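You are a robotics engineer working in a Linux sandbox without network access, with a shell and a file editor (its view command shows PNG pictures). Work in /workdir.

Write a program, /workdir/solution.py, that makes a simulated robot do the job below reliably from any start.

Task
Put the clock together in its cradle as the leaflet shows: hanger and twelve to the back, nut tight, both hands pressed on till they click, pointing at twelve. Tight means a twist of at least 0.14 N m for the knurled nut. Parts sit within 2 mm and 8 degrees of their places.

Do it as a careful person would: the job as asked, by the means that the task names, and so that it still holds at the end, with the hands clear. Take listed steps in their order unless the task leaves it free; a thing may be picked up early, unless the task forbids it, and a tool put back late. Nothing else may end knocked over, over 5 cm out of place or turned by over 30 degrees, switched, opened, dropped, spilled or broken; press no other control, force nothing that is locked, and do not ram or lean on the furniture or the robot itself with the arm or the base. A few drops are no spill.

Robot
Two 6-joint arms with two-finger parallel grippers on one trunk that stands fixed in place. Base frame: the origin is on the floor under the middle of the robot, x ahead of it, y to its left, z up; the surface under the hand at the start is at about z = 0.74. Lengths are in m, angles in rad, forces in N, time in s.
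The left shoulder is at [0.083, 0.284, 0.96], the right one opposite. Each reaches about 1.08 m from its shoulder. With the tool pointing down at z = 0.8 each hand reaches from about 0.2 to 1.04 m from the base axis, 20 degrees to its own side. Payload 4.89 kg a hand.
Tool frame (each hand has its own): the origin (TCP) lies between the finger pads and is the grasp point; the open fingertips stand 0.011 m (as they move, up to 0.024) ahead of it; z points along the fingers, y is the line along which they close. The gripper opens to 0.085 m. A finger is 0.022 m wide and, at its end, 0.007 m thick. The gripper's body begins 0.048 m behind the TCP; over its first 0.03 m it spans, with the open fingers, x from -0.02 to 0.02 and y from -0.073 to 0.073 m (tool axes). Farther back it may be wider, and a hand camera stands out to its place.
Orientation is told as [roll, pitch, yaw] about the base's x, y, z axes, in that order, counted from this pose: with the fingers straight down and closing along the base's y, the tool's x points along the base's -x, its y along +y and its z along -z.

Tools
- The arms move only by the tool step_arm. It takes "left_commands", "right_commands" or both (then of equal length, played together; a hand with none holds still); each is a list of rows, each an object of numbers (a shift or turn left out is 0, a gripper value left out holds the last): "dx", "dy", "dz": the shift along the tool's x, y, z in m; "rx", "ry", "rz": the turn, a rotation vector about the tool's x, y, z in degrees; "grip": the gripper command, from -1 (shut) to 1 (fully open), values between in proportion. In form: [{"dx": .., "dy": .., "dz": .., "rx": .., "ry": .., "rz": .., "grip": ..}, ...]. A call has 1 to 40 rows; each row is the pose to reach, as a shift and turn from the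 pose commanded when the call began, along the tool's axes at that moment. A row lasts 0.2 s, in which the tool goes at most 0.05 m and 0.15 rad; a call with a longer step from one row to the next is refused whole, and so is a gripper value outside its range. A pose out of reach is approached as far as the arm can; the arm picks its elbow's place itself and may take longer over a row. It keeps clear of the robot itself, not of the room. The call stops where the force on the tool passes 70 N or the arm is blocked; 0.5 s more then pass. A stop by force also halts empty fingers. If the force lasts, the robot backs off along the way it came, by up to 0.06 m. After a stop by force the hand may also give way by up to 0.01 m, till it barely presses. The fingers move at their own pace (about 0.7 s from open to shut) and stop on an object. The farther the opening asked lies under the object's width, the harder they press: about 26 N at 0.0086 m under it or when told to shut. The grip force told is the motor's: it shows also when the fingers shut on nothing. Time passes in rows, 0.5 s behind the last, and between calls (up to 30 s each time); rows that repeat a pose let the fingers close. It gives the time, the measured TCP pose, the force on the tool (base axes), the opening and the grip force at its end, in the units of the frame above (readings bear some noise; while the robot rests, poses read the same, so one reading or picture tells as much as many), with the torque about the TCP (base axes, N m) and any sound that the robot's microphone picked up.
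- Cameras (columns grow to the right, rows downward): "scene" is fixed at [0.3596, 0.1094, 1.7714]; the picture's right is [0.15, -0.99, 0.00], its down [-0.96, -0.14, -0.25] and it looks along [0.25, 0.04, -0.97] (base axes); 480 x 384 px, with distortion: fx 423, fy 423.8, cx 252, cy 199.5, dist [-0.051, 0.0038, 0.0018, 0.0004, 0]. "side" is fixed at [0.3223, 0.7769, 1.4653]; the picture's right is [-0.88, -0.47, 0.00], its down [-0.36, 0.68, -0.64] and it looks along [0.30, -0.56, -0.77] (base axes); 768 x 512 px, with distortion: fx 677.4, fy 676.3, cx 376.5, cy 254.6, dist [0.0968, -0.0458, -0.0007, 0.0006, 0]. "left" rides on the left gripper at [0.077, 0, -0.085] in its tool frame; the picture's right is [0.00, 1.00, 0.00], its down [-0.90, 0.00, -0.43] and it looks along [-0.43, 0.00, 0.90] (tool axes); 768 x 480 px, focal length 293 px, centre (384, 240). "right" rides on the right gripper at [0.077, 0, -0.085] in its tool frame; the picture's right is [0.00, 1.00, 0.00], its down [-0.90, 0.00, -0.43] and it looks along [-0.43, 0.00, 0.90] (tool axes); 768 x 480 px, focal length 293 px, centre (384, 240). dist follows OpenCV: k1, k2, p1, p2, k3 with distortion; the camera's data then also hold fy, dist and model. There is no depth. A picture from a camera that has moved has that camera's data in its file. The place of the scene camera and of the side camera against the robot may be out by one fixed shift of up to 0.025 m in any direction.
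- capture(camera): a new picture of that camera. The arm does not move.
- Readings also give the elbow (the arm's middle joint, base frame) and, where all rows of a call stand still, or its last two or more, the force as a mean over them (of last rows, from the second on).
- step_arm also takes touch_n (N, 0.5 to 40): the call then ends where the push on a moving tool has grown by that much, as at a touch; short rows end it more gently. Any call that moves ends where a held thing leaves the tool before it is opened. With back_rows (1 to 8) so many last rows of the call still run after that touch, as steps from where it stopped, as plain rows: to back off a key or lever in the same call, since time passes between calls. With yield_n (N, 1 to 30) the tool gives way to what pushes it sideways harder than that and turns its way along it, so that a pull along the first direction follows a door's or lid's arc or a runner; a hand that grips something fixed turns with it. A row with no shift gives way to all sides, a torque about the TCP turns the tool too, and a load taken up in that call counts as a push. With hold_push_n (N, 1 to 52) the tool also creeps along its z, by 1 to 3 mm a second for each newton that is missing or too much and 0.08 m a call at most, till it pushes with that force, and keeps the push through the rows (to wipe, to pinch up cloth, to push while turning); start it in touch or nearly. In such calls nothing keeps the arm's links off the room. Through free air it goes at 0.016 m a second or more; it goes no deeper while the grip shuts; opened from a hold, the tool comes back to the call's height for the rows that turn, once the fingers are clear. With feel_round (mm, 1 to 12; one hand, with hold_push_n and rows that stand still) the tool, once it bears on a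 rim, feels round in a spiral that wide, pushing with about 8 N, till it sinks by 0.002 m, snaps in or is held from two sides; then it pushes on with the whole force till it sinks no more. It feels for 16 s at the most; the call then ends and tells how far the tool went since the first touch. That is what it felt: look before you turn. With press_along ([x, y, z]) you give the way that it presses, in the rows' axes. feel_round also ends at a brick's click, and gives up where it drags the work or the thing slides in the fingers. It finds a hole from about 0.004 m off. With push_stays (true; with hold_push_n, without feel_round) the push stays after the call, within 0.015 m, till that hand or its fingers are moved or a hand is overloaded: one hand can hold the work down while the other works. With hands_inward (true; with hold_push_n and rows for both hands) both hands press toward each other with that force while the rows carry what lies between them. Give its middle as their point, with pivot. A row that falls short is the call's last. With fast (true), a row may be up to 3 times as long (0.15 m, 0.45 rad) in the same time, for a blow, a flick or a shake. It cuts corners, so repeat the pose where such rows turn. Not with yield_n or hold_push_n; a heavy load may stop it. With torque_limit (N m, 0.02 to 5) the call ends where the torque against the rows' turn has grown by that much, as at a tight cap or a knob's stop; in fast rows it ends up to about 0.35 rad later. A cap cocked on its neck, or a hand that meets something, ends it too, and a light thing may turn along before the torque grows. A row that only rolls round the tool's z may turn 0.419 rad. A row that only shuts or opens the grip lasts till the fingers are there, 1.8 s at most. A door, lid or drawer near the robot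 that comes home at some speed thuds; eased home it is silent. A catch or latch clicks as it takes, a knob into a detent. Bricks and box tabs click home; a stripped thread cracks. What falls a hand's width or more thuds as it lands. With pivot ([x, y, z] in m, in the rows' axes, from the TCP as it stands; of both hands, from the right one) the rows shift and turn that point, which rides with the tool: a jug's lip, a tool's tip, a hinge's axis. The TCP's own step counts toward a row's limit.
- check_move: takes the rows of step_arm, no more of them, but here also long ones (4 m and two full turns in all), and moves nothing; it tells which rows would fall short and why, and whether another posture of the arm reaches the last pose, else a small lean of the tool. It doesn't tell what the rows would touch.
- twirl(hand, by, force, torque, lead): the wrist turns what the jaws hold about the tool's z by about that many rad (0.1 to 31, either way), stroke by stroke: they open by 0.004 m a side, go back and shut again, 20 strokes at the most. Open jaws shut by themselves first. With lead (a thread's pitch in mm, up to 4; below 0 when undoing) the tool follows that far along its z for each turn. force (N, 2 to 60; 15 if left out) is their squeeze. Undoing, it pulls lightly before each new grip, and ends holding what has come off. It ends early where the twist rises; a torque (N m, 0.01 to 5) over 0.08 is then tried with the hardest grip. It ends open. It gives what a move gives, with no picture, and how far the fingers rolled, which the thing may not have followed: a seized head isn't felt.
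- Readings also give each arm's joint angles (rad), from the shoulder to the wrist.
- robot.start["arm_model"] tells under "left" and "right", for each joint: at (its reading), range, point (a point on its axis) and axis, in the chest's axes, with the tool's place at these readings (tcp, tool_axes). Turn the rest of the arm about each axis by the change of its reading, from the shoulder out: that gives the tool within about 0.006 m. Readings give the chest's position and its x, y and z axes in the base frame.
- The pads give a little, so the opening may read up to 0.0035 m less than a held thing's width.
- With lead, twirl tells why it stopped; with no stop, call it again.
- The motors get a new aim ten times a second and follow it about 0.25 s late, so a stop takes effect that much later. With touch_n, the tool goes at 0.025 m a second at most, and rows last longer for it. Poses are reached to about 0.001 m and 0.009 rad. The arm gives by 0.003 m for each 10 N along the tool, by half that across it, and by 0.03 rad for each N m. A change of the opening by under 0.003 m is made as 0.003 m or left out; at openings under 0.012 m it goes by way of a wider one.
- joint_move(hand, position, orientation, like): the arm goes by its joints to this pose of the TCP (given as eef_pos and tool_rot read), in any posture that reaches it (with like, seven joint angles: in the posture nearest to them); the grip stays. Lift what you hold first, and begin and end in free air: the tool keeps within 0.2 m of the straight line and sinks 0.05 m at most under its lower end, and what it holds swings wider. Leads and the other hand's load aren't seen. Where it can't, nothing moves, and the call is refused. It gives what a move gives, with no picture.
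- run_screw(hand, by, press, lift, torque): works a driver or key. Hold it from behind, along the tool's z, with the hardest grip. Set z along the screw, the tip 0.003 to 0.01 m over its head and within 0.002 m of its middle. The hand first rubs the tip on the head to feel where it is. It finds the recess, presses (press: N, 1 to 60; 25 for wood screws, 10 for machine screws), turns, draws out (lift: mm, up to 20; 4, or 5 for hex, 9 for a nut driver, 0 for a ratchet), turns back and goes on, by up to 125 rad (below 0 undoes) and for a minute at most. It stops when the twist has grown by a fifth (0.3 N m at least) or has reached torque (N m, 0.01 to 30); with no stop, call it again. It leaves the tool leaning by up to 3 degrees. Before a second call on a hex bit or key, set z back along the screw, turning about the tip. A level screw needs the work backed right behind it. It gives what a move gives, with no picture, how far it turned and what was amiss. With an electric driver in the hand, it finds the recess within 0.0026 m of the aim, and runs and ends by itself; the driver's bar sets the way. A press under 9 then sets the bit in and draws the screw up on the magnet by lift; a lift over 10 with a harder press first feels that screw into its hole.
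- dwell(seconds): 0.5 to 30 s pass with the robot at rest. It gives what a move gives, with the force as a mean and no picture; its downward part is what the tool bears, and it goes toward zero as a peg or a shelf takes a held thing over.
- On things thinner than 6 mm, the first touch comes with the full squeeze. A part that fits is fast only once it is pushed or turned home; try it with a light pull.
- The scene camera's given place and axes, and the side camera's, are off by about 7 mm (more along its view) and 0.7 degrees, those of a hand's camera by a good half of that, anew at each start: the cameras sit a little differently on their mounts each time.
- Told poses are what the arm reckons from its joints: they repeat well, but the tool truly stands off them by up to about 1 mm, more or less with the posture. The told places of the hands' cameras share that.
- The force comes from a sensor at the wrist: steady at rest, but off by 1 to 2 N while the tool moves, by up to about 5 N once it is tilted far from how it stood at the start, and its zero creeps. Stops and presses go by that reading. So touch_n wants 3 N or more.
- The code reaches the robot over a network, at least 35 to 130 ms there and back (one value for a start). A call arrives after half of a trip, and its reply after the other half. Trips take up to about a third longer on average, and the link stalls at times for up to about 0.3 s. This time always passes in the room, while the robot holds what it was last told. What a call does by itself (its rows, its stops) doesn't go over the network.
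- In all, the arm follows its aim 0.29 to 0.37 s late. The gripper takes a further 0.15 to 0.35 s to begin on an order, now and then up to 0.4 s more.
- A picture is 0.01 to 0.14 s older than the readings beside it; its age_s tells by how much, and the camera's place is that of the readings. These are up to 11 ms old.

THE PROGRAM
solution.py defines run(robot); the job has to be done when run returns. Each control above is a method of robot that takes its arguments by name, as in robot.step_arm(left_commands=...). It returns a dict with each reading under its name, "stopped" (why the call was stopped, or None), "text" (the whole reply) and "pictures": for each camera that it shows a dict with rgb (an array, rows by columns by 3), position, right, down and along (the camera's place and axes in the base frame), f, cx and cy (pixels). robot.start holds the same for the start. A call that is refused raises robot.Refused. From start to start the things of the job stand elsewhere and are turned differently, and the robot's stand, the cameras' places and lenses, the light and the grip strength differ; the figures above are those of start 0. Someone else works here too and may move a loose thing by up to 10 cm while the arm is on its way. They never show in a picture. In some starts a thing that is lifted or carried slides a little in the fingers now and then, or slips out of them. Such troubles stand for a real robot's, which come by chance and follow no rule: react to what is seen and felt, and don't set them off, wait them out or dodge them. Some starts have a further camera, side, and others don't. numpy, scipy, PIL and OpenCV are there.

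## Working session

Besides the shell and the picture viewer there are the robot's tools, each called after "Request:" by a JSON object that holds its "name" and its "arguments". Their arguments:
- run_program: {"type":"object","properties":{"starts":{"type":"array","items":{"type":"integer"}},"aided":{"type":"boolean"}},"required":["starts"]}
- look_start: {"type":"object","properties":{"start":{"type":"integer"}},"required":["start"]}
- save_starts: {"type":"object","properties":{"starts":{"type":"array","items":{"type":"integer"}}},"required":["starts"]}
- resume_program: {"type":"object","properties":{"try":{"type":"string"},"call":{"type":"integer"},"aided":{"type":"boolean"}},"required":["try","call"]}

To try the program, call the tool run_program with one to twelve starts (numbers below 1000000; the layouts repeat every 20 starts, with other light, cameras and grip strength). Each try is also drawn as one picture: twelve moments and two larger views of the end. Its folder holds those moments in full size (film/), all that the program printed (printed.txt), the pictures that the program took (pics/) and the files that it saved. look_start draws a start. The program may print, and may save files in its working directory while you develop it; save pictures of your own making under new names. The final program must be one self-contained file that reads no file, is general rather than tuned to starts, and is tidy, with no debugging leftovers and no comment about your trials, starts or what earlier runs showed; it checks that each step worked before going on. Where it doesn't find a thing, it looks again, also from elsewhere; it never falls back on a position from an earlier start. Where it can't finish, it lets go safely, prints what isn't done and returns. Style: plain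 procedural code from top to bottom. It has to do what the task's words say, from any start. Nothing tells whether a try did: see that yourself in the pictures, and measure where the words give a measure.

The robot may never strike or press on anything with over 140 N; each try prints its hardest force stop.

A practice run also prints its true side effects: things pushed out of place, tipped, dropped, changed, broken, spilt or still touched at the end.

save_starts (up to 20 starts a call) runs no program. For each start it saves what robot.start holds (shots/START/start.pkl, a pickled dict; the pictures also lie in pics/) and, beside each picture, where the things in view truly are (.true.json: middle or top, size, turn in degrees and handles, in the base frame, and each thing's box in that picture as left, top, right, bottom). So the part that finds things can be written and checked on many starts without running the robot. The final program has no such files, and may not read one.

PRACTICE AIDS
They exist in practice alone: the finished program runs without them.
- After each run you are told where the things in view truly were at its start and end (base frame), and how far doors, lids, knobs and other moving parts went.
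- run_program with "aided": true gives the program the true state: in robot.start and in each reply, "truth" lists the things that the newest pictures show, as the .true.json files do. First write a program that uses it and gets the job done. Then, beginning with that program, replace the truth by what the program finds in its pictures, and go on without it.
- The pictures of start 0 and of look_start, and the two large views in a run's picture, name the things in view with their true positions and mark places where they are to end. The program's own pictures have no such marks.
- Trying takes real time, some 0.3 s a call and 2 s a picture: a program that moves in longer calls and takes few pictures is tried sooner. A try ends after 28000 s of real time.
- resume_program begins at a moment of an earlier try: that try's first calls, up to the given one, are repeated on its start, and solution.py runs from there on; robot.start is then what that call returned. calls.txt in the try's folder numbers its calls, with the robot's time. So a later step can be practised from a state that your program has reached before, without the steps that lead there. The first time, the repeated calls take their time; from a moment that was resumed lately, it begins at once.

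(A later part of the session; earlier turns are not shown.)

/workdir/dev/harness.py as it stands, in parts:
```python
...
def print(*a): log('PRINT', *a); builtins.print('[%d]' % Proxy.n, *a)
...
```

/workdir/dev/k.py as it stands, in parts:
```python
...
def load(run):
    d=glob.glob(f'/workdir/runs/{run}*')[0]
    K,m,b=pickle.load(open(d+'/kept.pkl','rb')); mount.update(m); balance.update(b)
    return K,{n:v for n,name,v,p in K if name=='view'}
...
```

```bash
cd /workdir && cat src/80*.py; cat dev/harness.py dev/build.sh dev/k.py dev/sub.py
```

```text
STEPS = ('movement', 'rubber washer', 'dial', 'brass washer', 'nut', 'hour hand', 'minute hand')
TIGHTENING = 0.2                # N m


def clicked():
    return any('snap' in sound or 'click' in sound for sound in sounds)


def carry(robot, kind):
    """Take a part from wherever it lies to the cradle, and leave it there."""
    if kind == 'dial':
        return carry_dial(robot)
    hand, held = pick(robot, kind)
    sounds.clear()
    set_down(robot, hand, kind, held)
    for force in (15.0, 20.0):
        if kind in HANDS and not clicked():
            push(robot, hand, force)
    world[kind] = seat_of(kind)
    release(robot, hand)


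def tighten_nut(robot):
    """Run the nut down turn by turn, setting the tool straight in between, till it resists."""
    place = seat_of('nut')[:3, 3] + (TIP - 0.0052) * UP
    set_jaws(robot, 'right', 0.032)
    travel(robot, 'right', tool_pose(place + 0.03 * UP))
    for turns in range(12):
        go(robot, 'right', tool_pose(place + (0.002 if turns == 0 else 0.0) * UP), step=0.01)
        note(robot.twirl(hand='right', by=2 * np.pi, force=15, torque=TIGHTENING, lead=1.0))
        aim['right'] = read_pose('right')
        if now['stopped']:
            break
    tight = 'torque' in str(now['stopped'])
    go(robot, 'right', raised(aim['right'], 0.04), step=0.015)
    if not tight:
        raise Trouble('the nut does not come tight')


def press_hand(robot, kind):
    """Press on a hand's hub with the fingertips, one on each side of the pin."""
    seat = seat_of(kind)
    pose = tool_pose(seat[:3, 3] + TIP * UP, yaw_of(seat))
    set_jaws(robot, 'right', 0.007)
    travel(robot, 'right', raised(pose, 0.015))
    approach(robot, 'right', raised(pose, -0.002))
    for force in (18.0, 26.0, 34.0):
        if not clicked():
            push(robot, 'right', force)
    go(robot, 'right', raised(aim['right'], 0.05), step=0.015)
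    if not clicked():
        raise Trouble(f'the {kind} did not click')


def on_seat(robot, kind, rise=0.0):
    """Look whether a part sits on its seat, or this far above it. If so, note how it and the shaft now lie."""
    seat, shape = frame(rise * UP) @ seat_of(kind), SHAPES[kind]
    set_jaws(robot, 'right', 0.05)
    views = views_from_above(robot, 'right', seat[:3, 3], 0.11 if kind in ('movement', 'dial') else 0.07, (1.0, 0.0, -1.0))
    if kind == 'rubber washer':
        return rubber_shows(views, seat)
    pose, support = refine(views, kind, orient(views, kind, seat))
    colour = agreement(views, shape['cues'][:1], pose[None, :3, 3], pose[None, :3, :3])[0]
    off = pose[:3, 3] - seat[:3, 3]
    askew = 0.0 if shape.get('round') else abs(wrap(yaw_of(pose) - yaw_of(seat)))
    log('on seat', kind, pose, 'off', off * 1000, 'askew', np.degrees(askew), 'support', support, 'colour', colour)
    keep(kind, views[-1], pose)
    if min(support, colour) < 0.4 or np.linalg.norm(off[:2]) > 0.003 or abs(off[2]) > 0.0022 or max(askew, tilt_of(pose)) > 0.11:
        return False
    world[kind] = pose
    if kind in ('brass washer', 'nut') and not rise:
        world['movement'][2, 3] += off[2]
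    if kind in HANDS:
        world['movement'][:2, 3] = pose[:2, 3]
    else:
        posts = [(radius, max(low, SEATS.get(kind, 0.0) + rise + 0.001), high) for radius, low, high in SHAFT]
        world['movement'] = fit(views, [], posts, world['movement'], [0.001] * 2 + [1e-5] * 4)[0]
    if kind == 'nut':
        world['dial'] = refine(views, 'dial', orient(views, 'dial', world['dial']))[0]
        log('dial', world['dial'])
    log('shaft', world['movement'])
    return True


def let_go(robot):
    """Put back whatever is held, and lift the empty fingers clear."""
    for hand in list(carried):
        kind, taken = carried[hand]
        set_jaws(robot, hand, 0.0)
        if holding(hand, kind):
            travel(robot, hand, raised(taken, 0.045))
            approach(robot, hand, raised(taken, -0.002))
            release(robot, hand)
        else:
            world[kind] = frame(np.r_[read_pose(hand)[:2], LOW])
            del carried[hand]
    if abs(aim['right'][3]) > 1:
        set_jaws(robot, 'right', 0.024)
        approach(robot, 'right', backed(aim['right'], 0.04), touch=8.0)
        turn_tool_down(robot)
    for hand in aim:
        move(robot, hand, raised(aim[hand], max(0.0, TRAVEL_HEIGHT - aim[hand][2])))


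def fit_part(robot, kind):
    """Bring a part, fasten it and check it. After a mishap, begin anew from what is seen."""
    for attempt in range(5):
        try:
            if not (attempt and any(on_seat(robot, kind, rise) for rise in {0.0, STAND_OFF.get(kind, 0.0)})):
                carry(robot, kind)
            if kind == 'nut':
                tighten_nut(robot)
            elif kind in HANDS and not clicked():
                press_hand(robot, kind)
            if on_seat(robot, kind):
                return
            print(f'The {kind} does not sit right.')
        except (Trouble, robot.Refused) as trouble:
            print(f'With the {kind}: {trouble}.')
            let_go(robot)
    raise Trouble(f'the {kind} could not be fitted')


def run(robot):
    note(robot.start)
    for state in (aim, world, carried):
        state.clear()
    for hand in BASES:
        aim[hand], mount[hand] = read_pose(hand), np.zeros(6)
        set_balance(hand, [look(robot, hand)])
    steps = list(STEPS)
    try:
        find_parts(robot)
        calibrate_camera(robot, 'right', 'rubber washer')
        calibrate_camera(robot, 'left', 'dial')
        while steps:
            checkpoint(steps[0])
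            fit_part(robot, steps[0])
            steps.pop(0)
        print('The clock is put together.')
    except (Trouble, robot.Refused) as trouble:
        print(f'Not done: {", ".join(steps)} ({trouble}).')
    try:
        let_go(robot)
        for hand in BASES:
            park(robot, hand)
    except (Trouble, robot.Refused) as trouble:
        print(f'The arms could not be parked ({trouble}).')


# ---- development harness
import pickle, time as _time, os, builtins
np.set_printoptions(precision=1, suppress=True, linewidth=220)
KEPT = []; ROBOT = []; LOG = open('log.txt', 'w'); T0 = _time.time()
NAMES = {'clock movement': 'movement', 'poured clock face': 'dial', 'knurled nut': 'nut'}
def _fmt(a):
    if isinstance(a, np.ndarray) and a.shape == (4, 4):
        return '%s yaw %.1f tilt %.1f' % (a[:3, 3] * 1000, np.degrees(yaw_of(a)), np.degrees(tilt_of(a)))
    if isinstance(a, (float, np.floating)): return '%.3f' % a
    return str(a)
def log(*a): builtins.print('[%d]' % Proxy.n, *map(_fmt, a), file=LOG, flush=True)
def print(*a): log('PRINT', *a); builtins.print('[%d]' % Proxy.n, *a)
def keep(name, view, pose=None):
    KEPT.append((Proxy.n, name, {k: v for k, v in view.items() if k in ('hand', 'rgb', 'f', 'centre', 'opening', 'place', 'axes', 'truth')}, pose))
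    t = view.get('truth', {}).get(name.replace(' in hand', ''))
    if t and pose is not None:
        log('      truth', name, np.array(t['centre']) * 1000, 'yaw', (t['yaw'] + 270) % 360 - 180, 'tilt', t['tilt'], 'z', t['foot_top_z'])
class Proxy:
    n = 0; truth = {}
    def __init__(s, r): s.r = r; s.start = r.start; s.Refused = r.Refused; s.f = open('trace.txt', 'w')
    def __getattr__(s, name):
        def call(**k):
            try: o = getattr(s.r, name)(**k)
            except s.r.Refused as e:
                log('REFUSED', name, str(e)[:300]); raise
            Proxy.n += 1
            if name == 'capture':
                t = o.get('truth') or []
                if isinstance(t, dict): t = t.get('things', [])
                Proxy.truth = {NAMES.get(x['name'], x['name']): x for x in t}
            if name not in ('capture', 'check_move'):
                h = k.get('hand') or ('left' if 'left_commands' in k else 'right')
                line = '%d %s %s t%.0f p%s r%s F%s w%.1f g%.0f %s' % (Proxy.n, name, h[0], o['time'], np.array(o[h + '_eef_pos']) * 1000, np.degrees(o[h + '_tool_rot']), np.array(o[h + '_wrist_force']), o[h + '_width'] * 1000, o[h + '_grip_force'], {a: b for a, b in k.items() if 'commands' not in a and a not in ('hand', 'like')} or '')
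                extra = [l for l in o['text'].split('\n') if not l.startswith(('left', 'right', 'time', 'chest', 'truth')) and 'joints allow' not in l]
                s.f.write(line + ' | ' + ' '.join(extra) + '\n'); s.f.flush()
                if (o['stopped'] and 'as much as was asked' not in o['text']) or 'heard' in o['text'] or 'feel_round' in k or VERBOSE: log('   ', line, '|', ' '.join(extra)[:400])
            return o
        return call
VERBOSE = False
STATE = ('aim', 'mount', 'balance', 'world', 'now', 'carried')
def checkpoint(name, **more):
    d = {k: {a: b for a, b in globals()[k].items() if a not in ('pictures', 'truth')} for k in STATE}
    pickle.dump((Proxy.n, d, more), open('cp_%s.pkl' % name.replace(' ', '_'), 'wb')); log('==== checkpoint', name, 'robot t', now.get('time'), 'real', _time.time() - T0)
def restore(path):
    Proxy.n, d, more = pickle.load(open(path, 'rb'))
    for k in STATE: globals()[k].update(d[k])
    now.update(ROBOT[0].start)
    for h in aim: aim[h] = read_pose(h)
    return more
if 'main' not in globals(): main = run
def run(robot):
    ROBOT.append(robot)
    try: main(Proxy(robot))
    finally:
        log('end, real', _time.time() - T0)
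        pickle.dump((KEPT, mount, balance), open('kept.pkl', 'wb'))
_look = look
def look(robot, hand):
    v = _look(robot, hand); v['truth'] = Proxy.truth; keep('view', v); return v
#!/bin/bash
# build.sh [main.py] : dev build
cd /workdir; (cat src/[1-8]*.py $1; cat dev/harness.py) > solution.py; python3 -m py_compile solution.py && echo built
import glob,pickle,os,sys
for f in sorted(glob.glob('/workdir/src/[1-8]*.py')): exec(compile(open(f).read(),f,'exec'))
np.set_printoptions(precision=2,suppress=True,linewidth=200)
def log(*a): pass
def keep(*a): pass
def load(run):
    d=glob.glob(f'/workdir/runs/{run}*')[0]
    K,m,b=pickle.load(open(d+'/kept.pkl','rb')); mount.update(m); balance.update(b)
    return K,{n:v for n,name,v,p in K if name=='view'}
def grid(ims,cols,name='a'):
    ims=list(ims); H=max(i.shape[0] for i in ims); W=max(i.shape[1] for i in ims)
    ims=[cv2.copyMakeBorder(i,0,H-i.shape[0],0,W-i.shape[1],0) for i in ims]
    while len(ims)%cols: ims.append(np.zeros_like(ims[0]))
    cv2.imwrite(f'/workdir/v/{name}.png',np.vstack([np.hstack(ims[i:i+cols]) for i in range(0,len(ims),cols)]))
def draw(view,edges,posts,pose,half=40,z=6,at=None,label='',gain=1):
    c=np.round(project(view,(pose[:3,3] if at is None else at)[None])[0]).astype(int)
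    im=cv2.getRectSubPix(view['rgb'],(2*half+1,2*half+1),tuple(map(float,c)))[:,:,::-1]
    im=cv2.resize(im,None,fx=z,fy=z,interpolation=cv2.INTER_CUBIC if z>=1 else cv2.INTER_AREA)
    if gain!=1: im=(255*(im/255.)**(1/gain)).astype('u1')
    if edges or posts:
      for q in drawn_edges(view,edges,posts,pose)[1]:
        u=((q-c+half+.5)*z-.5).round().astype(int)
        if 0<=u[0]<im.shape[1] and 0<=u[1]<im.shape[0]: im[u[1],u[0]]=(0,0,255); im[max(u[1]-1,0),u[0]]=(0,0,255)
    cv2.putText(im,str(label),(3,14),0,.5,(0,255,0)); return im
def tip(view): return view['place']+view['axes'][:,2]*0.022
if __name__=='__main__':
    # k.py run mode n...   mode: f full (half size), F full, t tip crop, p posed
    K,V=load(sys.argv[1]); mode=sys.argv[2]; ns=list(map(int,sys.argv[3:])); ims=[]
    for n in ns:
        if mode in 'fF':
            im=V[n]['rgb'][:,:,::-1].copy(); im=cv2.resize(im,None,fx=.6,fy=.6,interpolation=cv2.INTER_AREA) if mode=='f' else im; cv2.putText(im,str(n),(3,14),0,.5,(0,255,0)); ims.append(im)
        if mode=='t': ims.append(draw(V[n],[],[],np.eye(4),60,3,tip(V[n])+0.008*V[n]['axes'][:,2],n,1.3))
        if mode=='p':
            for m,name,v,p in K:
                if m==n and p is not None:
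                    kind=name.replace(' in hand',''); sh=SHAPES.get(kind,{'edges':[],'posts':SHAFT}); half={'dial':160,'movement':90}.get(kind,45)
                    ims.append(draw(v,sh['edges']+sh.get('hanger',[]),sh.get('posts',[]),p,half,max(1,200//half),label=n,gain=1.3))
    grid(ims,min(len(ims),{'f':3,'F':2}.get(mode,4)))
def sub(p,a,b):
    p='/workdir/src/'+p; s=open(p).read(); assert a in s,(p,a); open(p,'w').write(s.replace(a,b,1))
def cut(p,a,b,new):
    """replace from a up to (not including) b"""
    p='/workdir/src/'+p; s=open(p).read(); i=s.index(a); j=s.index(b,i+1) if b else len(s); open(p,'w').write(s[:i]+new+s[j:])
```

```bash
cd /workdir && echo ---2; cat runs/021_start2/log.txt | cut -c1-250; echo ---5; cat runs/021_start5/log.txt | cut -c1-330 | sed -n '/checkpoint rubber/,$p'; grep -A14 '^10[4-5] ' runs/021_start5/trace.txt | cut -c1-300 | head -20
```

```text
---2
[19] cradle [633.8 172.8 804. ] yaw 0.0 tilt 0.0
[19] movement [523.1 114.5 757. ] yaw 75.0 tilt 0.0
[19] dial None
[19] rubber washer [590.8 -28.9 757. ] yaw 0.0 tilt 0.0
[19] brass washer [563.6 -76.1 757. ] yaw 0.0 tilt 31.5
[19] nut [ 590.  -274.5  751. ] yaw 3.8 tilt 31.5
[19] hour hand [659.6 -93.4 757. ] yaw -30.0 tilt 0.0
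[19] minute hand [ 627.2 -145.1  757. ] yaw -30.0 tilt 0.0
[21] locate rubber washer [594.7 -27.  750.6] yaw 0.0 tilt 0.0
[41] cal right [ 2.4 -0.4 -1.9 -0.5 -6.6  8.4] 10 0.146
[61] locate dial None
[78] PRINT Not done: movement, rubber washer, dial, brass washer, nut, hour hand, minute hand (the dial was not found).
[82] miss right [ 0.9  0.4  1.2  2.   2.  -2. ]
[83] end, real 278.634
---5
[100] ==== checkpoint rubber washer robot t 180.000 real 329.468
[104] locate rubber washer [ 737.  -243.1  757. ] yaw 0.0 tilt 0.0
[108] low look [ 737.  -243.   756.7] yaw 0.0 tilt 0.0 0.941 yaw 10.000
[108]       truth rubber washer [ 736. -243.  756.] yaw -21.000 tilt 0 z [0.755, 0.757]
[110] at depth False [ 0.3  0.  -0.2  2.  -0.   1.5] 0.873
[110]       truth rubber washer [ 736. -243.  756.] yaw -21.000 tilt 0 z [0.755, 0.757]
[113] in hand rubber washer [-0.1  0.1 18.7] was [ 0.3 -0.1 18.6] [ 737.4 -243.1  776. ] yaw 0.1 tilt 0.9 support 0.650
[113]       truth rubber washer in hand [ 736. -243.  776.] yaw -21.000 tilt 2 z [0.774, 0.777]
[114] PRINT With the rubber washer: the rubber washer has slipped out.
[118]     118 step_arm r t211 p[735.3 -29.3 919.7] r[-0.1 -0.2 -0.4] F[-0.6 -0.6 -0.6] w50.5 g0  | heard: thud
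[119]     119 step_arm r t214 p[735.6 -29.2 890.2] r[ -0.2  -0.2 -57.1] F[-0.5 -0.3 -0.2] w50.5 g0  | heard: thud, thud
[124] rubber line -0.035
[128] locate rubber washer None
[129] miss right [ 0.8 -0.7 -1.2 -4.   0.   7. ]
[132] miss right [-1.2  0.2 -0.9  4.  -4.  -2. ]
[147] miss right [ 0.3 -1.1  1.2  4.   0.  -3. ]
[151] locate rubber washer None
[155] locate rubber washer None
[159] locate rubber washer None
[176] miss right [1.4 1.4 0.6 0.  3.  8. ]
[180] locate rubber washer None
[184] locate rubber washer None
[184] PRINT With the rubber washer: the rubber washer was not found.
[193] rubber line -0.046
[210] miss right [-1.5 -1.1  0.8 -2.   4.  -9. ]
[214] locate rubber washer None
[218] locate rubber washer None
[222] locate rubber washer None
[242] locate rubber washer None
[246] locate rubber washer None
[246] PRINT With the rubber washer: the rubber washer was not found.
[255] rubber line -0.016
[266] miss right [ 1.7 -0.   0.   2.   2.   1. ]
[276] locate rubber washer None
[280] locate rubber washer None
[284] locate rubber washer None
[304] locate rubber washer [ 740.4 -243.1  744.3] yaw -5.4 tilt 33.1
[306] miss right [ -7.8   0.1  63.   -0.  -62.6 105.2]
[308] low look [ 739.8 -242.9  745.3] yaw -3.7 tilt 38.8 0.247 yaw -2.016
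[308]       truth rubber washer [ 75. -88. 141.] yaw 84.000 tilt 0 z [0.14, 0.142]
[313] locate rubber washer None
[326] miss right [ 0.8  1.2 -0.9 -2.   0.   1. ]
[331] miss right [-1.7 -1.  -0.8  2.   0.  -7. ]
[335] locate rubber washer None
[339] locate rubber washer None
[343] locate rubber washer None
[363] locate rubber washer None
[363] PRINT With the rubber washer: the rubber washer was not found.
[372] rubber line -0.062
[373] miss right [ 0.8 -1.3 -0.3  2.  -5.   2. ]
[393] locate rubber washer None
[397] locate rubber washer None
[401] locate rubber washer None
[405] locate rubber washer None
[425] locate rubber washer None
[425] PRINT With the rubber washer: the rubber washer was not found.
[427] PRINT Not done: rubber washer, dial, brass washer, nut, hour hand, minute hand (the rubber washer could not be fitted).
[430] end, real 1314.024
105 step_arm r t189 p[ 738.1 -245.6  885.2] r[ 0.1  0.  57.1] F[-0.4 -0.4 -0.4] w39.3 g0  | 
106 step_arm r t192 p[ 736.4 -243.4  891.5] r[ 0.1  0.  10.1] F[ 0.4 -0.4 -0.3] w39.3 g0  | 
107 step_arm r t196 p[ 737.1 -243.3  795.9] r[ 0.1  0.  10.1] F[ 0.2 -0.2  0.2] w39.3 g0 {'touch_n': 4.0} | 
109 step_arm r t199 p[ 737.3 -243.   775.1] r[ 0.1  0.  10.1] F[-0.2  0.2 -0.3] w39.3 g0 {'touch_n': 4.0} | 
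111 step_arm r t200 p[ 737.3 -243.   775.3] r[ 0.2  0.  10.1] F[-0.3  0.1  0.1] w20.8 g29  | 
112 step_arm r t202 p[ 737.2 -243.2  794.7] r[ 0.1  0.  10.1] F[ 0.3 -0.7 -0.5] w20.8 g30  | 
114 step_arm r t205 p[735.4 -29.2 880.2] r[-0.1 -0.2 -0.4] F[-0.2 -0.6 -0.1] w0.0 g21  | 
115 step_arm r t206 p[735.4 -29.3 880.3] r[-0.1 -0.2 -0.4] F[-0.2 -0.3 -0.2] w0.0 g20  | 
116 step_arm l t208 p[ 399.4  660.1 1059.5] r[ 0.1 -0.1  0.2] F[ 0.3 -0.3 -0.2] w85.1 g0  | 
117 step_arm r t209 p[735.3 -29.3 919.7] r[-0.1 -0.2 -0.4] F[-0.6 -0.7 -1. ] w0.0 g20  | 
118 step_arm r t211 p[735.3 -29.3 919.7] r[-0.1 -0.2 -0.4] F[-0.6 -0.6 -0.6] w50.5 g0  | heard: thud
119 step_arm r t214 p[735.6 -29.2 890.2] r[ -0.2  -0.2 -57.1] F[-0.5 -0.3 -0.2] w50.5 g0  | heard: thud, thud
121 step_arm r t217 p[735.6 -29.9 890.4] r[ 0.   0.1 -0.1] F[ 0.3  0.  -0.3] w50.5 g0  | 
123 step_arm r t220 p[735.6 -29.9 890.3] r[ 0.   0.1 57.1] F[ 0.1 -0.3  0. ] w50.5 g0  | 
125 step_arm r t221 p[735.6 -29.8 885. ] r[ 0.   0.1 57. ] F[-0.1 -0.3  0.2] w50.5 g0  | 
```

```bash
cd /workdir && cat runs/021_start18/log.txt | cut -c1-330 | sed -n '/checkpoint minute/,$p'; tail -22 runs/021_start18/trace.txt | cut -c1-260; python3 -c "
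import json
d=json.load(open('shots/2/pics/000_scene.true.json'))
print(d if len(str(d))<2500 else str(d)[:2500])"
```

```text
[273] ==== checkpoint minute hand robot t 633.200 real 1221.046
[277] locate minute hand [ 673.8 -233.9  759.9] yaw -9.3 tilt 0.0
[281] low look [ 673.9 -233.8  760.2] yaw -9.3 tilt 0.0 0.849 yaw -9.330
[281]       truth minute hand [ 703. -239.  758.] yaw -9.000 tilt 0 z [0.755, 0.761]
[283] at depth False [-0.2 -0.4  0.2  0.  -4.   3.8] 0.813
[283]       truth minute hand [ 703. -239.  758.] yaw -9.000 tilt 0 z [0.755, 0.761]
[286] in hand minute hand [-0.1  0.1 19.2] was [ 0.1  0.4 19.1] [ 673.9 -234.2  779.8] yaw -9.7 tilt 0.4 support 0.789
[286]       truth minute hand in hand [ 702. -239.  778.] yaw -10.000 tilt 0 z [0.775, 0.781]
[288] in hand minute hand [-1.7  0.2 19.2] was [-0.1  0.1 19.2] [637.4 171.2 865.2] yaw 1.5 tilt 0.7 support 0.490
[288]       truth minute hand in hand [665. 164. 863.] yaw -14.000 tilt 1 z [0.859, 0.866]
[290] lowered [ 0.3  0.3 -0.4  2.   0.   0.5]
[292]     292 step_arm r t668 p[634.  170.2 867. ] r[ 0.2 -0.3  1.3] F[-4.3 -3.4 21.2] w14.0 g30 {'hold_push_n': 20.0} | heard: snap
[301] on seat minute hand [634.9 170.3 848.9] yaw 0.3 tilt 0.0 off [-0.2  0.2  0.5] askew 0.729 support 0.602 colour 0.891
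[301]       truth minute hand [664. 162. 846.] yaw -15.000 tilt 0 z [0.843, 0.849]
[301] shaft [634.9 170.3 817.9] yaw 0.0 tilt 0.0
[301] PRINT The clock is put together.
[302] miss left [-1.  -0.8  0.8  0.  -1.2  2.4]
[306] miss right [-0.4  0.8  3.1 -3.   0.   0. ]
[307] end, real 1284.772
279 step_arm r t646 p[ 673.8 -234.1  894.9] r[ 0.  -0.2 -9.1] F[ 0.   0.5 -0.2] w27.2 g0  | 
280 step_arm r t651 p[ 673.8 -234.1  799. ] r[ 0.  -0.2 -9.1] F[-0.6  0.3  0.4] w27.2 g0 {'touch_n': 4.0} | 
282 step_arm r t653 p[ 673.7 -234.2  779.2] r[ 0.  -0.2 -9.1] F[ 0.  -0.1  0.5] w27.2 g0 {'touch_n': 4.0} | 
284 step_arm r t654 p[ 673.8 -234.2  779.3] r[ 0.  -0.2 -9.1] F[-0.5 -0.2  1.1] w14.4 g30  | 
285 step_arm r t656 p[ 673.7 -234.2  799. ] r[ 0.  -0.2 -9.1] F[ 0.2  0.3 -0.3] w14.4 g30  | 
287 step_arm r t660 p[635.7 170.9 884.3] r[0.1 0.  1.8] F[-0.3  0.3  0.1] w14.0 g30  | 
289 step_arm r t661 p[634.3 169.9 878. ] r[0.1 0.  1.3] F[-0.3  0.1  0.3] w14.0 g30  | 
290 step_arm r t663 p[633.7 170.1 868.4] r[0.1 0.  1.3] F[0.  0.  1.4] w14.0 g30 {'touch_n': 4.0} | stopped in row 4 (right hand): the force on the tool changed by as much as was asked; the commanded pose now lies on the row's line, as far along as the tool go
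291 step_arm r t665 p[634.1 170.4 867.9] r[ 0.2 -0.3  1.3] F[-2.3 -1.8 14.8] w14.0 g30 {'hold_push_n': 15.0} | 
292 step_arm r t668 p[634.  170.2 867. ] r[ 0.2 -0.3  1.3] F[-4.3 -3.4 21.2] w14.0 g30 {'hold_push_n': 20.0} | heard: snap
293 step_arm r t670 p[633.9 170.1 867.1] r[ 0.2 -0.3  1.2] F[-0.3  0.4  0.2] w27.2 g0  | 
294 step_arm r t672 p[633.7 170.  901.1] r[ 0.2 -0.3  1.2] F[-0.5  0.  -0.3] w27.2 g0  | 
295 step_arm r t673 p[633.9 170.1 901.5] r[ 0.2 -0.2  1.2] F[-0.3  0.2 -0.6] w50.0 g0  | 
296 step_arm r t676 p[635.1 170.1 918.9] r[ 0.   0.2 57.3] F[-0.4  0.4  0.1] w50.4 g0  | 
298 step_arm r t678 p[635.  170.2 918.9] r[0.  0.2 0. ] F[-0.1  0.2 -0.1] w50.4 g0  | 
300 step_arm r t681 p[634.9 170.2 918.6] r[ -0.1   0.2 -57.2] F[0.1 0.4 0. ] w50.4 g0  | 
302 step_arm l t683 p[ 398.6  659.  1061.2] r[ 0.  -0.1  0.2] F[-0.2  0.   0.2] w85.2 g0  | 
303 step_arm l t684 p[ 399.8  660.  1060.2] r[ 0.  -0.1  0.2] F[-0.4  0.2  0.4] w85.2 g0  | 
304 step_arm r t685 p[634.9 170.5 919.6] r[ -0.1   0.2 -57.2] F[-0.5  0.4 -0.2] w50.4 g0  | 
305 step_arm r t690 p[ 444.3 -453.1 1051. ] r[  0.   -0.1 -11.2] F[-0.3  0.5 -0.6] w50.0 g0  | 
306 step_arm r t692 p[ 399.6 -599.2 1063.1] r[-0.2  0.   0. ] F[-0.3  0.8  0. ] w50.0 g0  | 
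307 step_arm r t693 p[ 400.6 -600.3 1059.9] r[-0.2  0.   0. ] F[-0.3  0.3  0.2] w50.0 g0  | 
{'time_s': 0.0, 'things': [{'name': 'clock movement', 'centre': [0.531, 0.123, 0.763], 'size': [0.056, 0.078, 0.046], 'yaw': -18.0, 'tilt': 0, 'foot_top_z': [0.74, 0.786], 'box': [237, 208, 265, 229]}, {'name': 'rubber washer', 'centre': [0.593, -0.028, 0.756], 'size': [0.026, 0.026, 0.002], 'yaw': -120.0, 'tilt': 0, 'foot_top_z': [0.755, 0.757], 'box': [291, 178, 300, 187]}, {'name': 'poured clock face', 'centre': [0.645, 0.463, 0.818], 'size': [0.18, 0.18, 0.006], 'yaw': -63.0, 'tilt': 0, 'foot_top_z': [0.815, 0.821], 'box': [84, 177, 152, 243]}, {'name': 'brass washer', 'centre': [0.565, -0.076, 0.756], 'size': [0.021, 0.021, 0.002], 'yaw': -120.0, 'tilt': 0, 'foot_top_z': [0.755, 0.757], 'box': [311, 183, 318, 190]}, {'name': 'knurled nut', 'centre': [0.59, -0.277, 0.744], 'size': [0.021, 0.021, 0.007], 'yaw': -137.0, 'tilt': 0, 'foot_top_z': [0.74, 0.747], 'box': [373, 156, 380, 164]}, {'name': 'hour hand', 'centre': [0.674, -0.104, 0.758], 'size': [0.014, 0.071, 0.006], 'yaw': -120.0, 'tilt': 0, 'foot_top_z': [0.755, 0.761], 'box': [308, 138, 315, 161]}, {'name': 'minute hand', 'centre': [0.653, -0.162, 0.758], 'size': [0.014, 0.093, 0.006], 'yaw': -120.0, 'tilt': 0, 'foot_top_z': [0.755, 0.761], 'box': [328, 135, 336, 165]}, {'name': 'clock parts board', 'centre': [0.624, -0.11, 0.747], 'size': [0.17, 0.2, 0.015], 'yaw': -120.0, 'tilt': 0, 'foot_top_z': [0.74, 0.755], 'box': [283, 127, 354, 205]}, {'name': 'dial rest', 'centre': [0.645, 0.463, 0.777], 'size': [0.07, 0.07, 0.075], 'yaw': -91.0, 'tilt': 0, 'foot_top_z': [0.74, 0.815]}]}
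```

```bash
cd /workdir && ls runs/021_start18 runs/021_start18/film; grep -h "truth rubber washer in hand" runs/02*/log.txt | cut -c1-120; grep -h "truth minute hand in hand" runs/02*/log.txt | cut -c1-120; python3 - <<'E'
import json,glob
for s in range(20):
    names={}
    for f in glob.glob(f'shots/{s}/pics/*.true.json'):
        for t in json.load(open(f))['things']: names[t['name']]=t
    if s==0: print(list(names))
    print(s,[(n,t['centre'],t['size'],t['yaw'],t['foot_top_z']) for n,t in names.items() if n not in ('clock movement','rubber washer','poured clock face','brass washer','knurled nut','hour hand','minute hand','clock parts board','dial rest')])
E
python3 dev/k.py 021_start18 F 286 288 297 299
```

```text
runs/021_start18:
calls.txt
cp_brass_washer.pkl
cp_dial.pkl
cp_hour_hand.pkl
cp_minute_hand.pkl
cp_movement.pkl
cp_nut.pkl
cp_rubber_washer.pkl
film
film.png
kept.pkl
log.txt
pics
printed.txt
solution.py
trace.txt

runs/021_start18/film:
00_0s.png
01_22s.png
02_65s.png
03_87s.png
04_112s.png
05_145s.png
06_200s.png
07_254s.png
08_320s.png
09_412s.png
10_563s.png
11_693s.png
[110]       truth rubber washer in hand [ 535. -165.  776.] yaw 22.000 tilt 0 z [0.775, 0.777]
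[112]       truth rubber washer in hand [684. 169. 859.] yaw 22.000 tilt 0 z [0.858, 0.86]
[112]       truth rubber washer in hand [ 777. -100.  777.] yaw -6.000 tilt 5 z [0.774, 0.779]
[114]       truth rubber washer in hand [735. 170. 859.] yaw -21.000 tilt 5 z [0.857, 0.861]
[110]       truth rubber washer in hand [ 644. -165.  777.] yaw -7.000 tilt 5 z [0.774, 0.78]
[112]       truth rubber washer in hand [784.  70. 860.] yaw -31.000 tilt 6 z [0.857, 0.862]
[112]       truth rubber washer in hand [704. -89. 776.] yaw -25.000 tilt 2 z [0.775, 0.778]
[114]       truth rubber washer in hand [684.  70. 860.] yaw -41.000 tilt 2 z [0.858, 0.862]
[108]       truth rubber washer in hand [ 517. -368.  777.] yaw 19.000 tilt 5 z [0.774, 0.779]
[111]       truth rubber washer in hand [635. -31. 860.] yaw 44.000 tilt 5 z [0.857, 0.862]
[112]       truth rubber washer in hand [492. -85. 776.] yaw -5.000 tilt 2 z [0.775, 0.778]
[114]       truth rubber washer in hand [634. 120. 861.] yaw -24.000 tilt 2 z [0.86, 0.863]
[111]       truth rubber washer in hand [ 503. -319.  777.] yaw 0.000 tilt 4 z [0.775, 0.779]
[114]       truth rubber washer in hand [683. -30. 862.] yaw -15.000 tilt 4 z [0.86, 0.864]
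[113]       truth rubber washer in hand [ 503. -130.  776.] yaw 7.000 tilt 2 z [0.774, 0.777]
[115]       truth rubber washer in hand [684. 121. 861.] yaw -50.000 tilt 2 z [0.86, 0.863]
[112]       truth rubber washer in hand [ 598. -136.  776.] yaw -9.000 tilt 2 z [0.774, 0.778]
[114]       truth rubber washer in hand [635. 170. 860.] yaw -29.000 tilt 2 z [0.859, 0.862]
[111]       truth rubber washer in hand [ 699. -209.  777.] yaw 0.000 tilt 1 z [0.775, 0.778]
[113]       truth rubber washer in hand [734.  69. 860.] yaw -15.000 tilt 1 z [0.859, 0.862]
[172]       truth rubber washer in hand [ 570. -209.  777.] yaw 21.000 tilt 5 z [0.774, 0.779]
[174]       truth rubber washer in hand [684. -29. 863.] yaw 36.000 tilt 5 z [0.86, 0.865]
[113]       truth rubber washer in hand [ 736. -243.  776.] yaw -21.000 tilt 2 z [0.774, 0.777]
[110]       truth rubber washer in hand [ 658. -288.  776.] yaw 3.000 tilt 2 z [0.775, 0.778]
[112]       truth rubber washer in hand [585.  21. 862.] yaw -50.000 tilt 2 z [0.861, 0.864]
[114]       truth rubber washer in hand [ 508. -240.  775.] yaw -2.000 tilt 2 z [0.774, 0.777]
[116]       truth rubber washer in hand [684.  20. 862.] yaw -21.000 tilt 1 z [0.86, 0.863]
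[128]       truth rubber washer in hand [ 555. -121.  777.] yaw 8.000 tilt 3 z [0.775, 0.779]
[130]       truth rubber washer in hand [685. 170. 861.] yaw -17.000 tilt 4 z [0.859, 0.863]
[111]       truth rubber washer in hand [ 516. -369.  776.] yaw 19.000 tilt 4 z [0.774, 0.778]
[113]       truth rubber washer in hand [635. -29. 868.] yaw 44.000 tilt 6 z [0.865, 0.871]
[120]       truth rubber washer in hand [634. -29. 868.] yaw 45.000 tilt 5 z [0.865, 0.87]
[122]       truth rubber washer in hand [630. -30. 869.] yaw 45.000 tilt 7 z [0.866, 0.872]
[129]       truth rubber washer in hand [633. -29. 869.] yaw 45.000 tilt 7 z [0.866, 0.871]
[131]       truth rubber washer in hand [631. -29. 869.] yaw 45.000 tilt 7 z [0.866, 0.871]
[297]       truth minute hand in hand [ 678. -197.  778.] yaw 22.000 tilt 0 z [0.775, 0.781]
[299]       truth minute hand in hand [715. 170. 863.] yaw 1.000 tilt 0 z [0.86, 0.866]
[323]       truth minute hand in hand [ 886. -198.  778.] yaw -6.000 tilt 1 z [0.775, 0.781]
[325]       truth minute hand in hand [764. 170. 860.] yaw 1.000 tilt 1 z [0.857, 0.864]
[289]       truth minute hand in hand [ 754. -262.  778.] yaw -6.000 tilt 1 z [0.774, 0.781]
[291]       truth minute hand in hand [814.  70. 860.] yaw 1.000 tilt 1 z [0.857, 0.864]
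[291]       truth minute hand in hand [ 779. -215.  778.] yaw -25.000 tilt 0 z [0.775, 0.781]
[293]       truth minute hand in hand [715.  69. 861.] yaw -2.000 tilt 1 z [0.858, 0.865]
[288]       truth minute hand in hand [ 604. -180.  778.] yaw -5.000 tilt 1 z [0.775, 0.781]
[290]       truth minute hand in hand [663. 119. 864.] yaw -2.000 tilt 1 z [0.861, 0.868]
[290]       truth minute hand in hand [ 622. -403.  778.] yaw 1.000 tilt 3 z [0.774, 0.781]
[292]       truth minute hand in hand [715. -30. 864.] yaw 0.000 tilt 3 z [0.86, 0.867]
[290]       truth minute hand in hand [ 633. -198.  778.] yaw 7.000 tilt 0 z [0.775, 0.781]
[292]       truth minute hand in hand [714. 122. 865.] yaw 2.000 tilt 1 z [0.861, 0.868]
[286]       truth minute hand in hand [ 702. -239.  778.] yaw -10.000 tilt 0 z [0.775, 0.781]
[288]       truth minute hand in hand [665. 164. 863.] yaw -14.000 tilt 1 z [0.859, 0.866]
[289]       truth minute hand in hand [ 818. -294.  778.] yaw 0.000 tilt 1 z [0.775, 0.782]
[291]       truth minute hand in hand [764.  71. 865.] yaw 1.000 tilt 0 z [0.862, 0.868]
[350]       truth minute hand in hand [ 713. -246.  778.] yaw 21.000 tilt 1 z [0.775, 0.781]
[352]       truth minute hand in hand [715. -31. 864.] yaw -1.000 tilt 1 z [0.861, 0.867]
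[291]       truth minute hand in hand [ 782. -366.  778.] yaw 3.000 tilt 1 z [0.775, 0.781]
[293]       truth minute hand in hand [615.  19. 863.] yaw 0.000 tilt 1 z [0.86, 0.866]
[292]       truth minute hand in hand [ 624. -329.  777.] yaw -3.000 tilt 0 z [0.774, 0.78]
[294]       truth minute hand in hand [715.  17. 863.] yaw -5.000 tilt 0 z [0.86, 0.866]
[305]       truth minute hand in hand [ 684. -190.  778.] yaw 8.000 tilt 0 z [0.775, 0.781]
[307]       truth minute hand in hand [714. 170. 864.] yaw 0.000 tilt 0 z [0.861, 0.867]
[309]       truth minute hand in hand [ 657. -412.  778.] yaw 18.000 tilt 0 z [0.775, 0.781]
[311]       truth minute hand in hand [665. -30. 864.] yaw -1.000 tilt 0 z [0.861, 0.867]
['clock movement', 'rubber washer', 'poured clock face', 'brass washer', 'knurled nut', 'hour hand', 'minute hand', 'dial rest', 'clock parts board', 'leaflet']
0 [('leaflet', [0.905, 0.298, 0.873], [0.42, 0.193, 0.265], -100.0, [0.74, 1.005])]
1 [('leaflet', [0.847, 0.188, 0.873], [0.42, 0.193, 0.265], -103.0, [0.74, 1.005])]
2 []
3 []
4 [('leaflet', [0.963, -0.035, 0.873], [0.42, 0.193, 0.265], -83.0, [0.74, 1.005])]
5 []
6 [('leaflet', [0.802, 0.056, 0.873], [0.42, 0.193, 0.265], -84.0, [0.74, 1.005])]
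7 []
8 [('leaflet', [0.95, 0.189, 0.873], [0.42, 0.193, 0.265], -74.0, [0.74, 1.005])]
9 [('leaflet', [0.87, 0.066, 0.873], [0.42, 0.193, 0.265], -80.0, [0.74, 1.005])]
10 []
11 []
12 [('leaflet', [0.918, 0.037, 0.873], [0.42, 0.193, 0.265], -93.0, [0.74, 1.005])]
13 []
14 []
15 [('leaflet', [0.922, 0.004, 0.873], [0.42, 0.193, 0.265], -91.0, [0.74, 1.005])]
16 [('leaflet', [0.921, 0.183, 0.873], [0.42, 0.193, 0.265], -93.0, [0.74, 1.005])]
17 [('leaflet', [1.011, 0.139, 0.873], [0.42, 0.193, 0.265], -87.0, [0.74, 1.005])]
18 [('leaflet', [0.817, 0.215, 0.873], [0.42, 0.193, 0.265], -110.0, [0.74, 1.005])]
19 []
```

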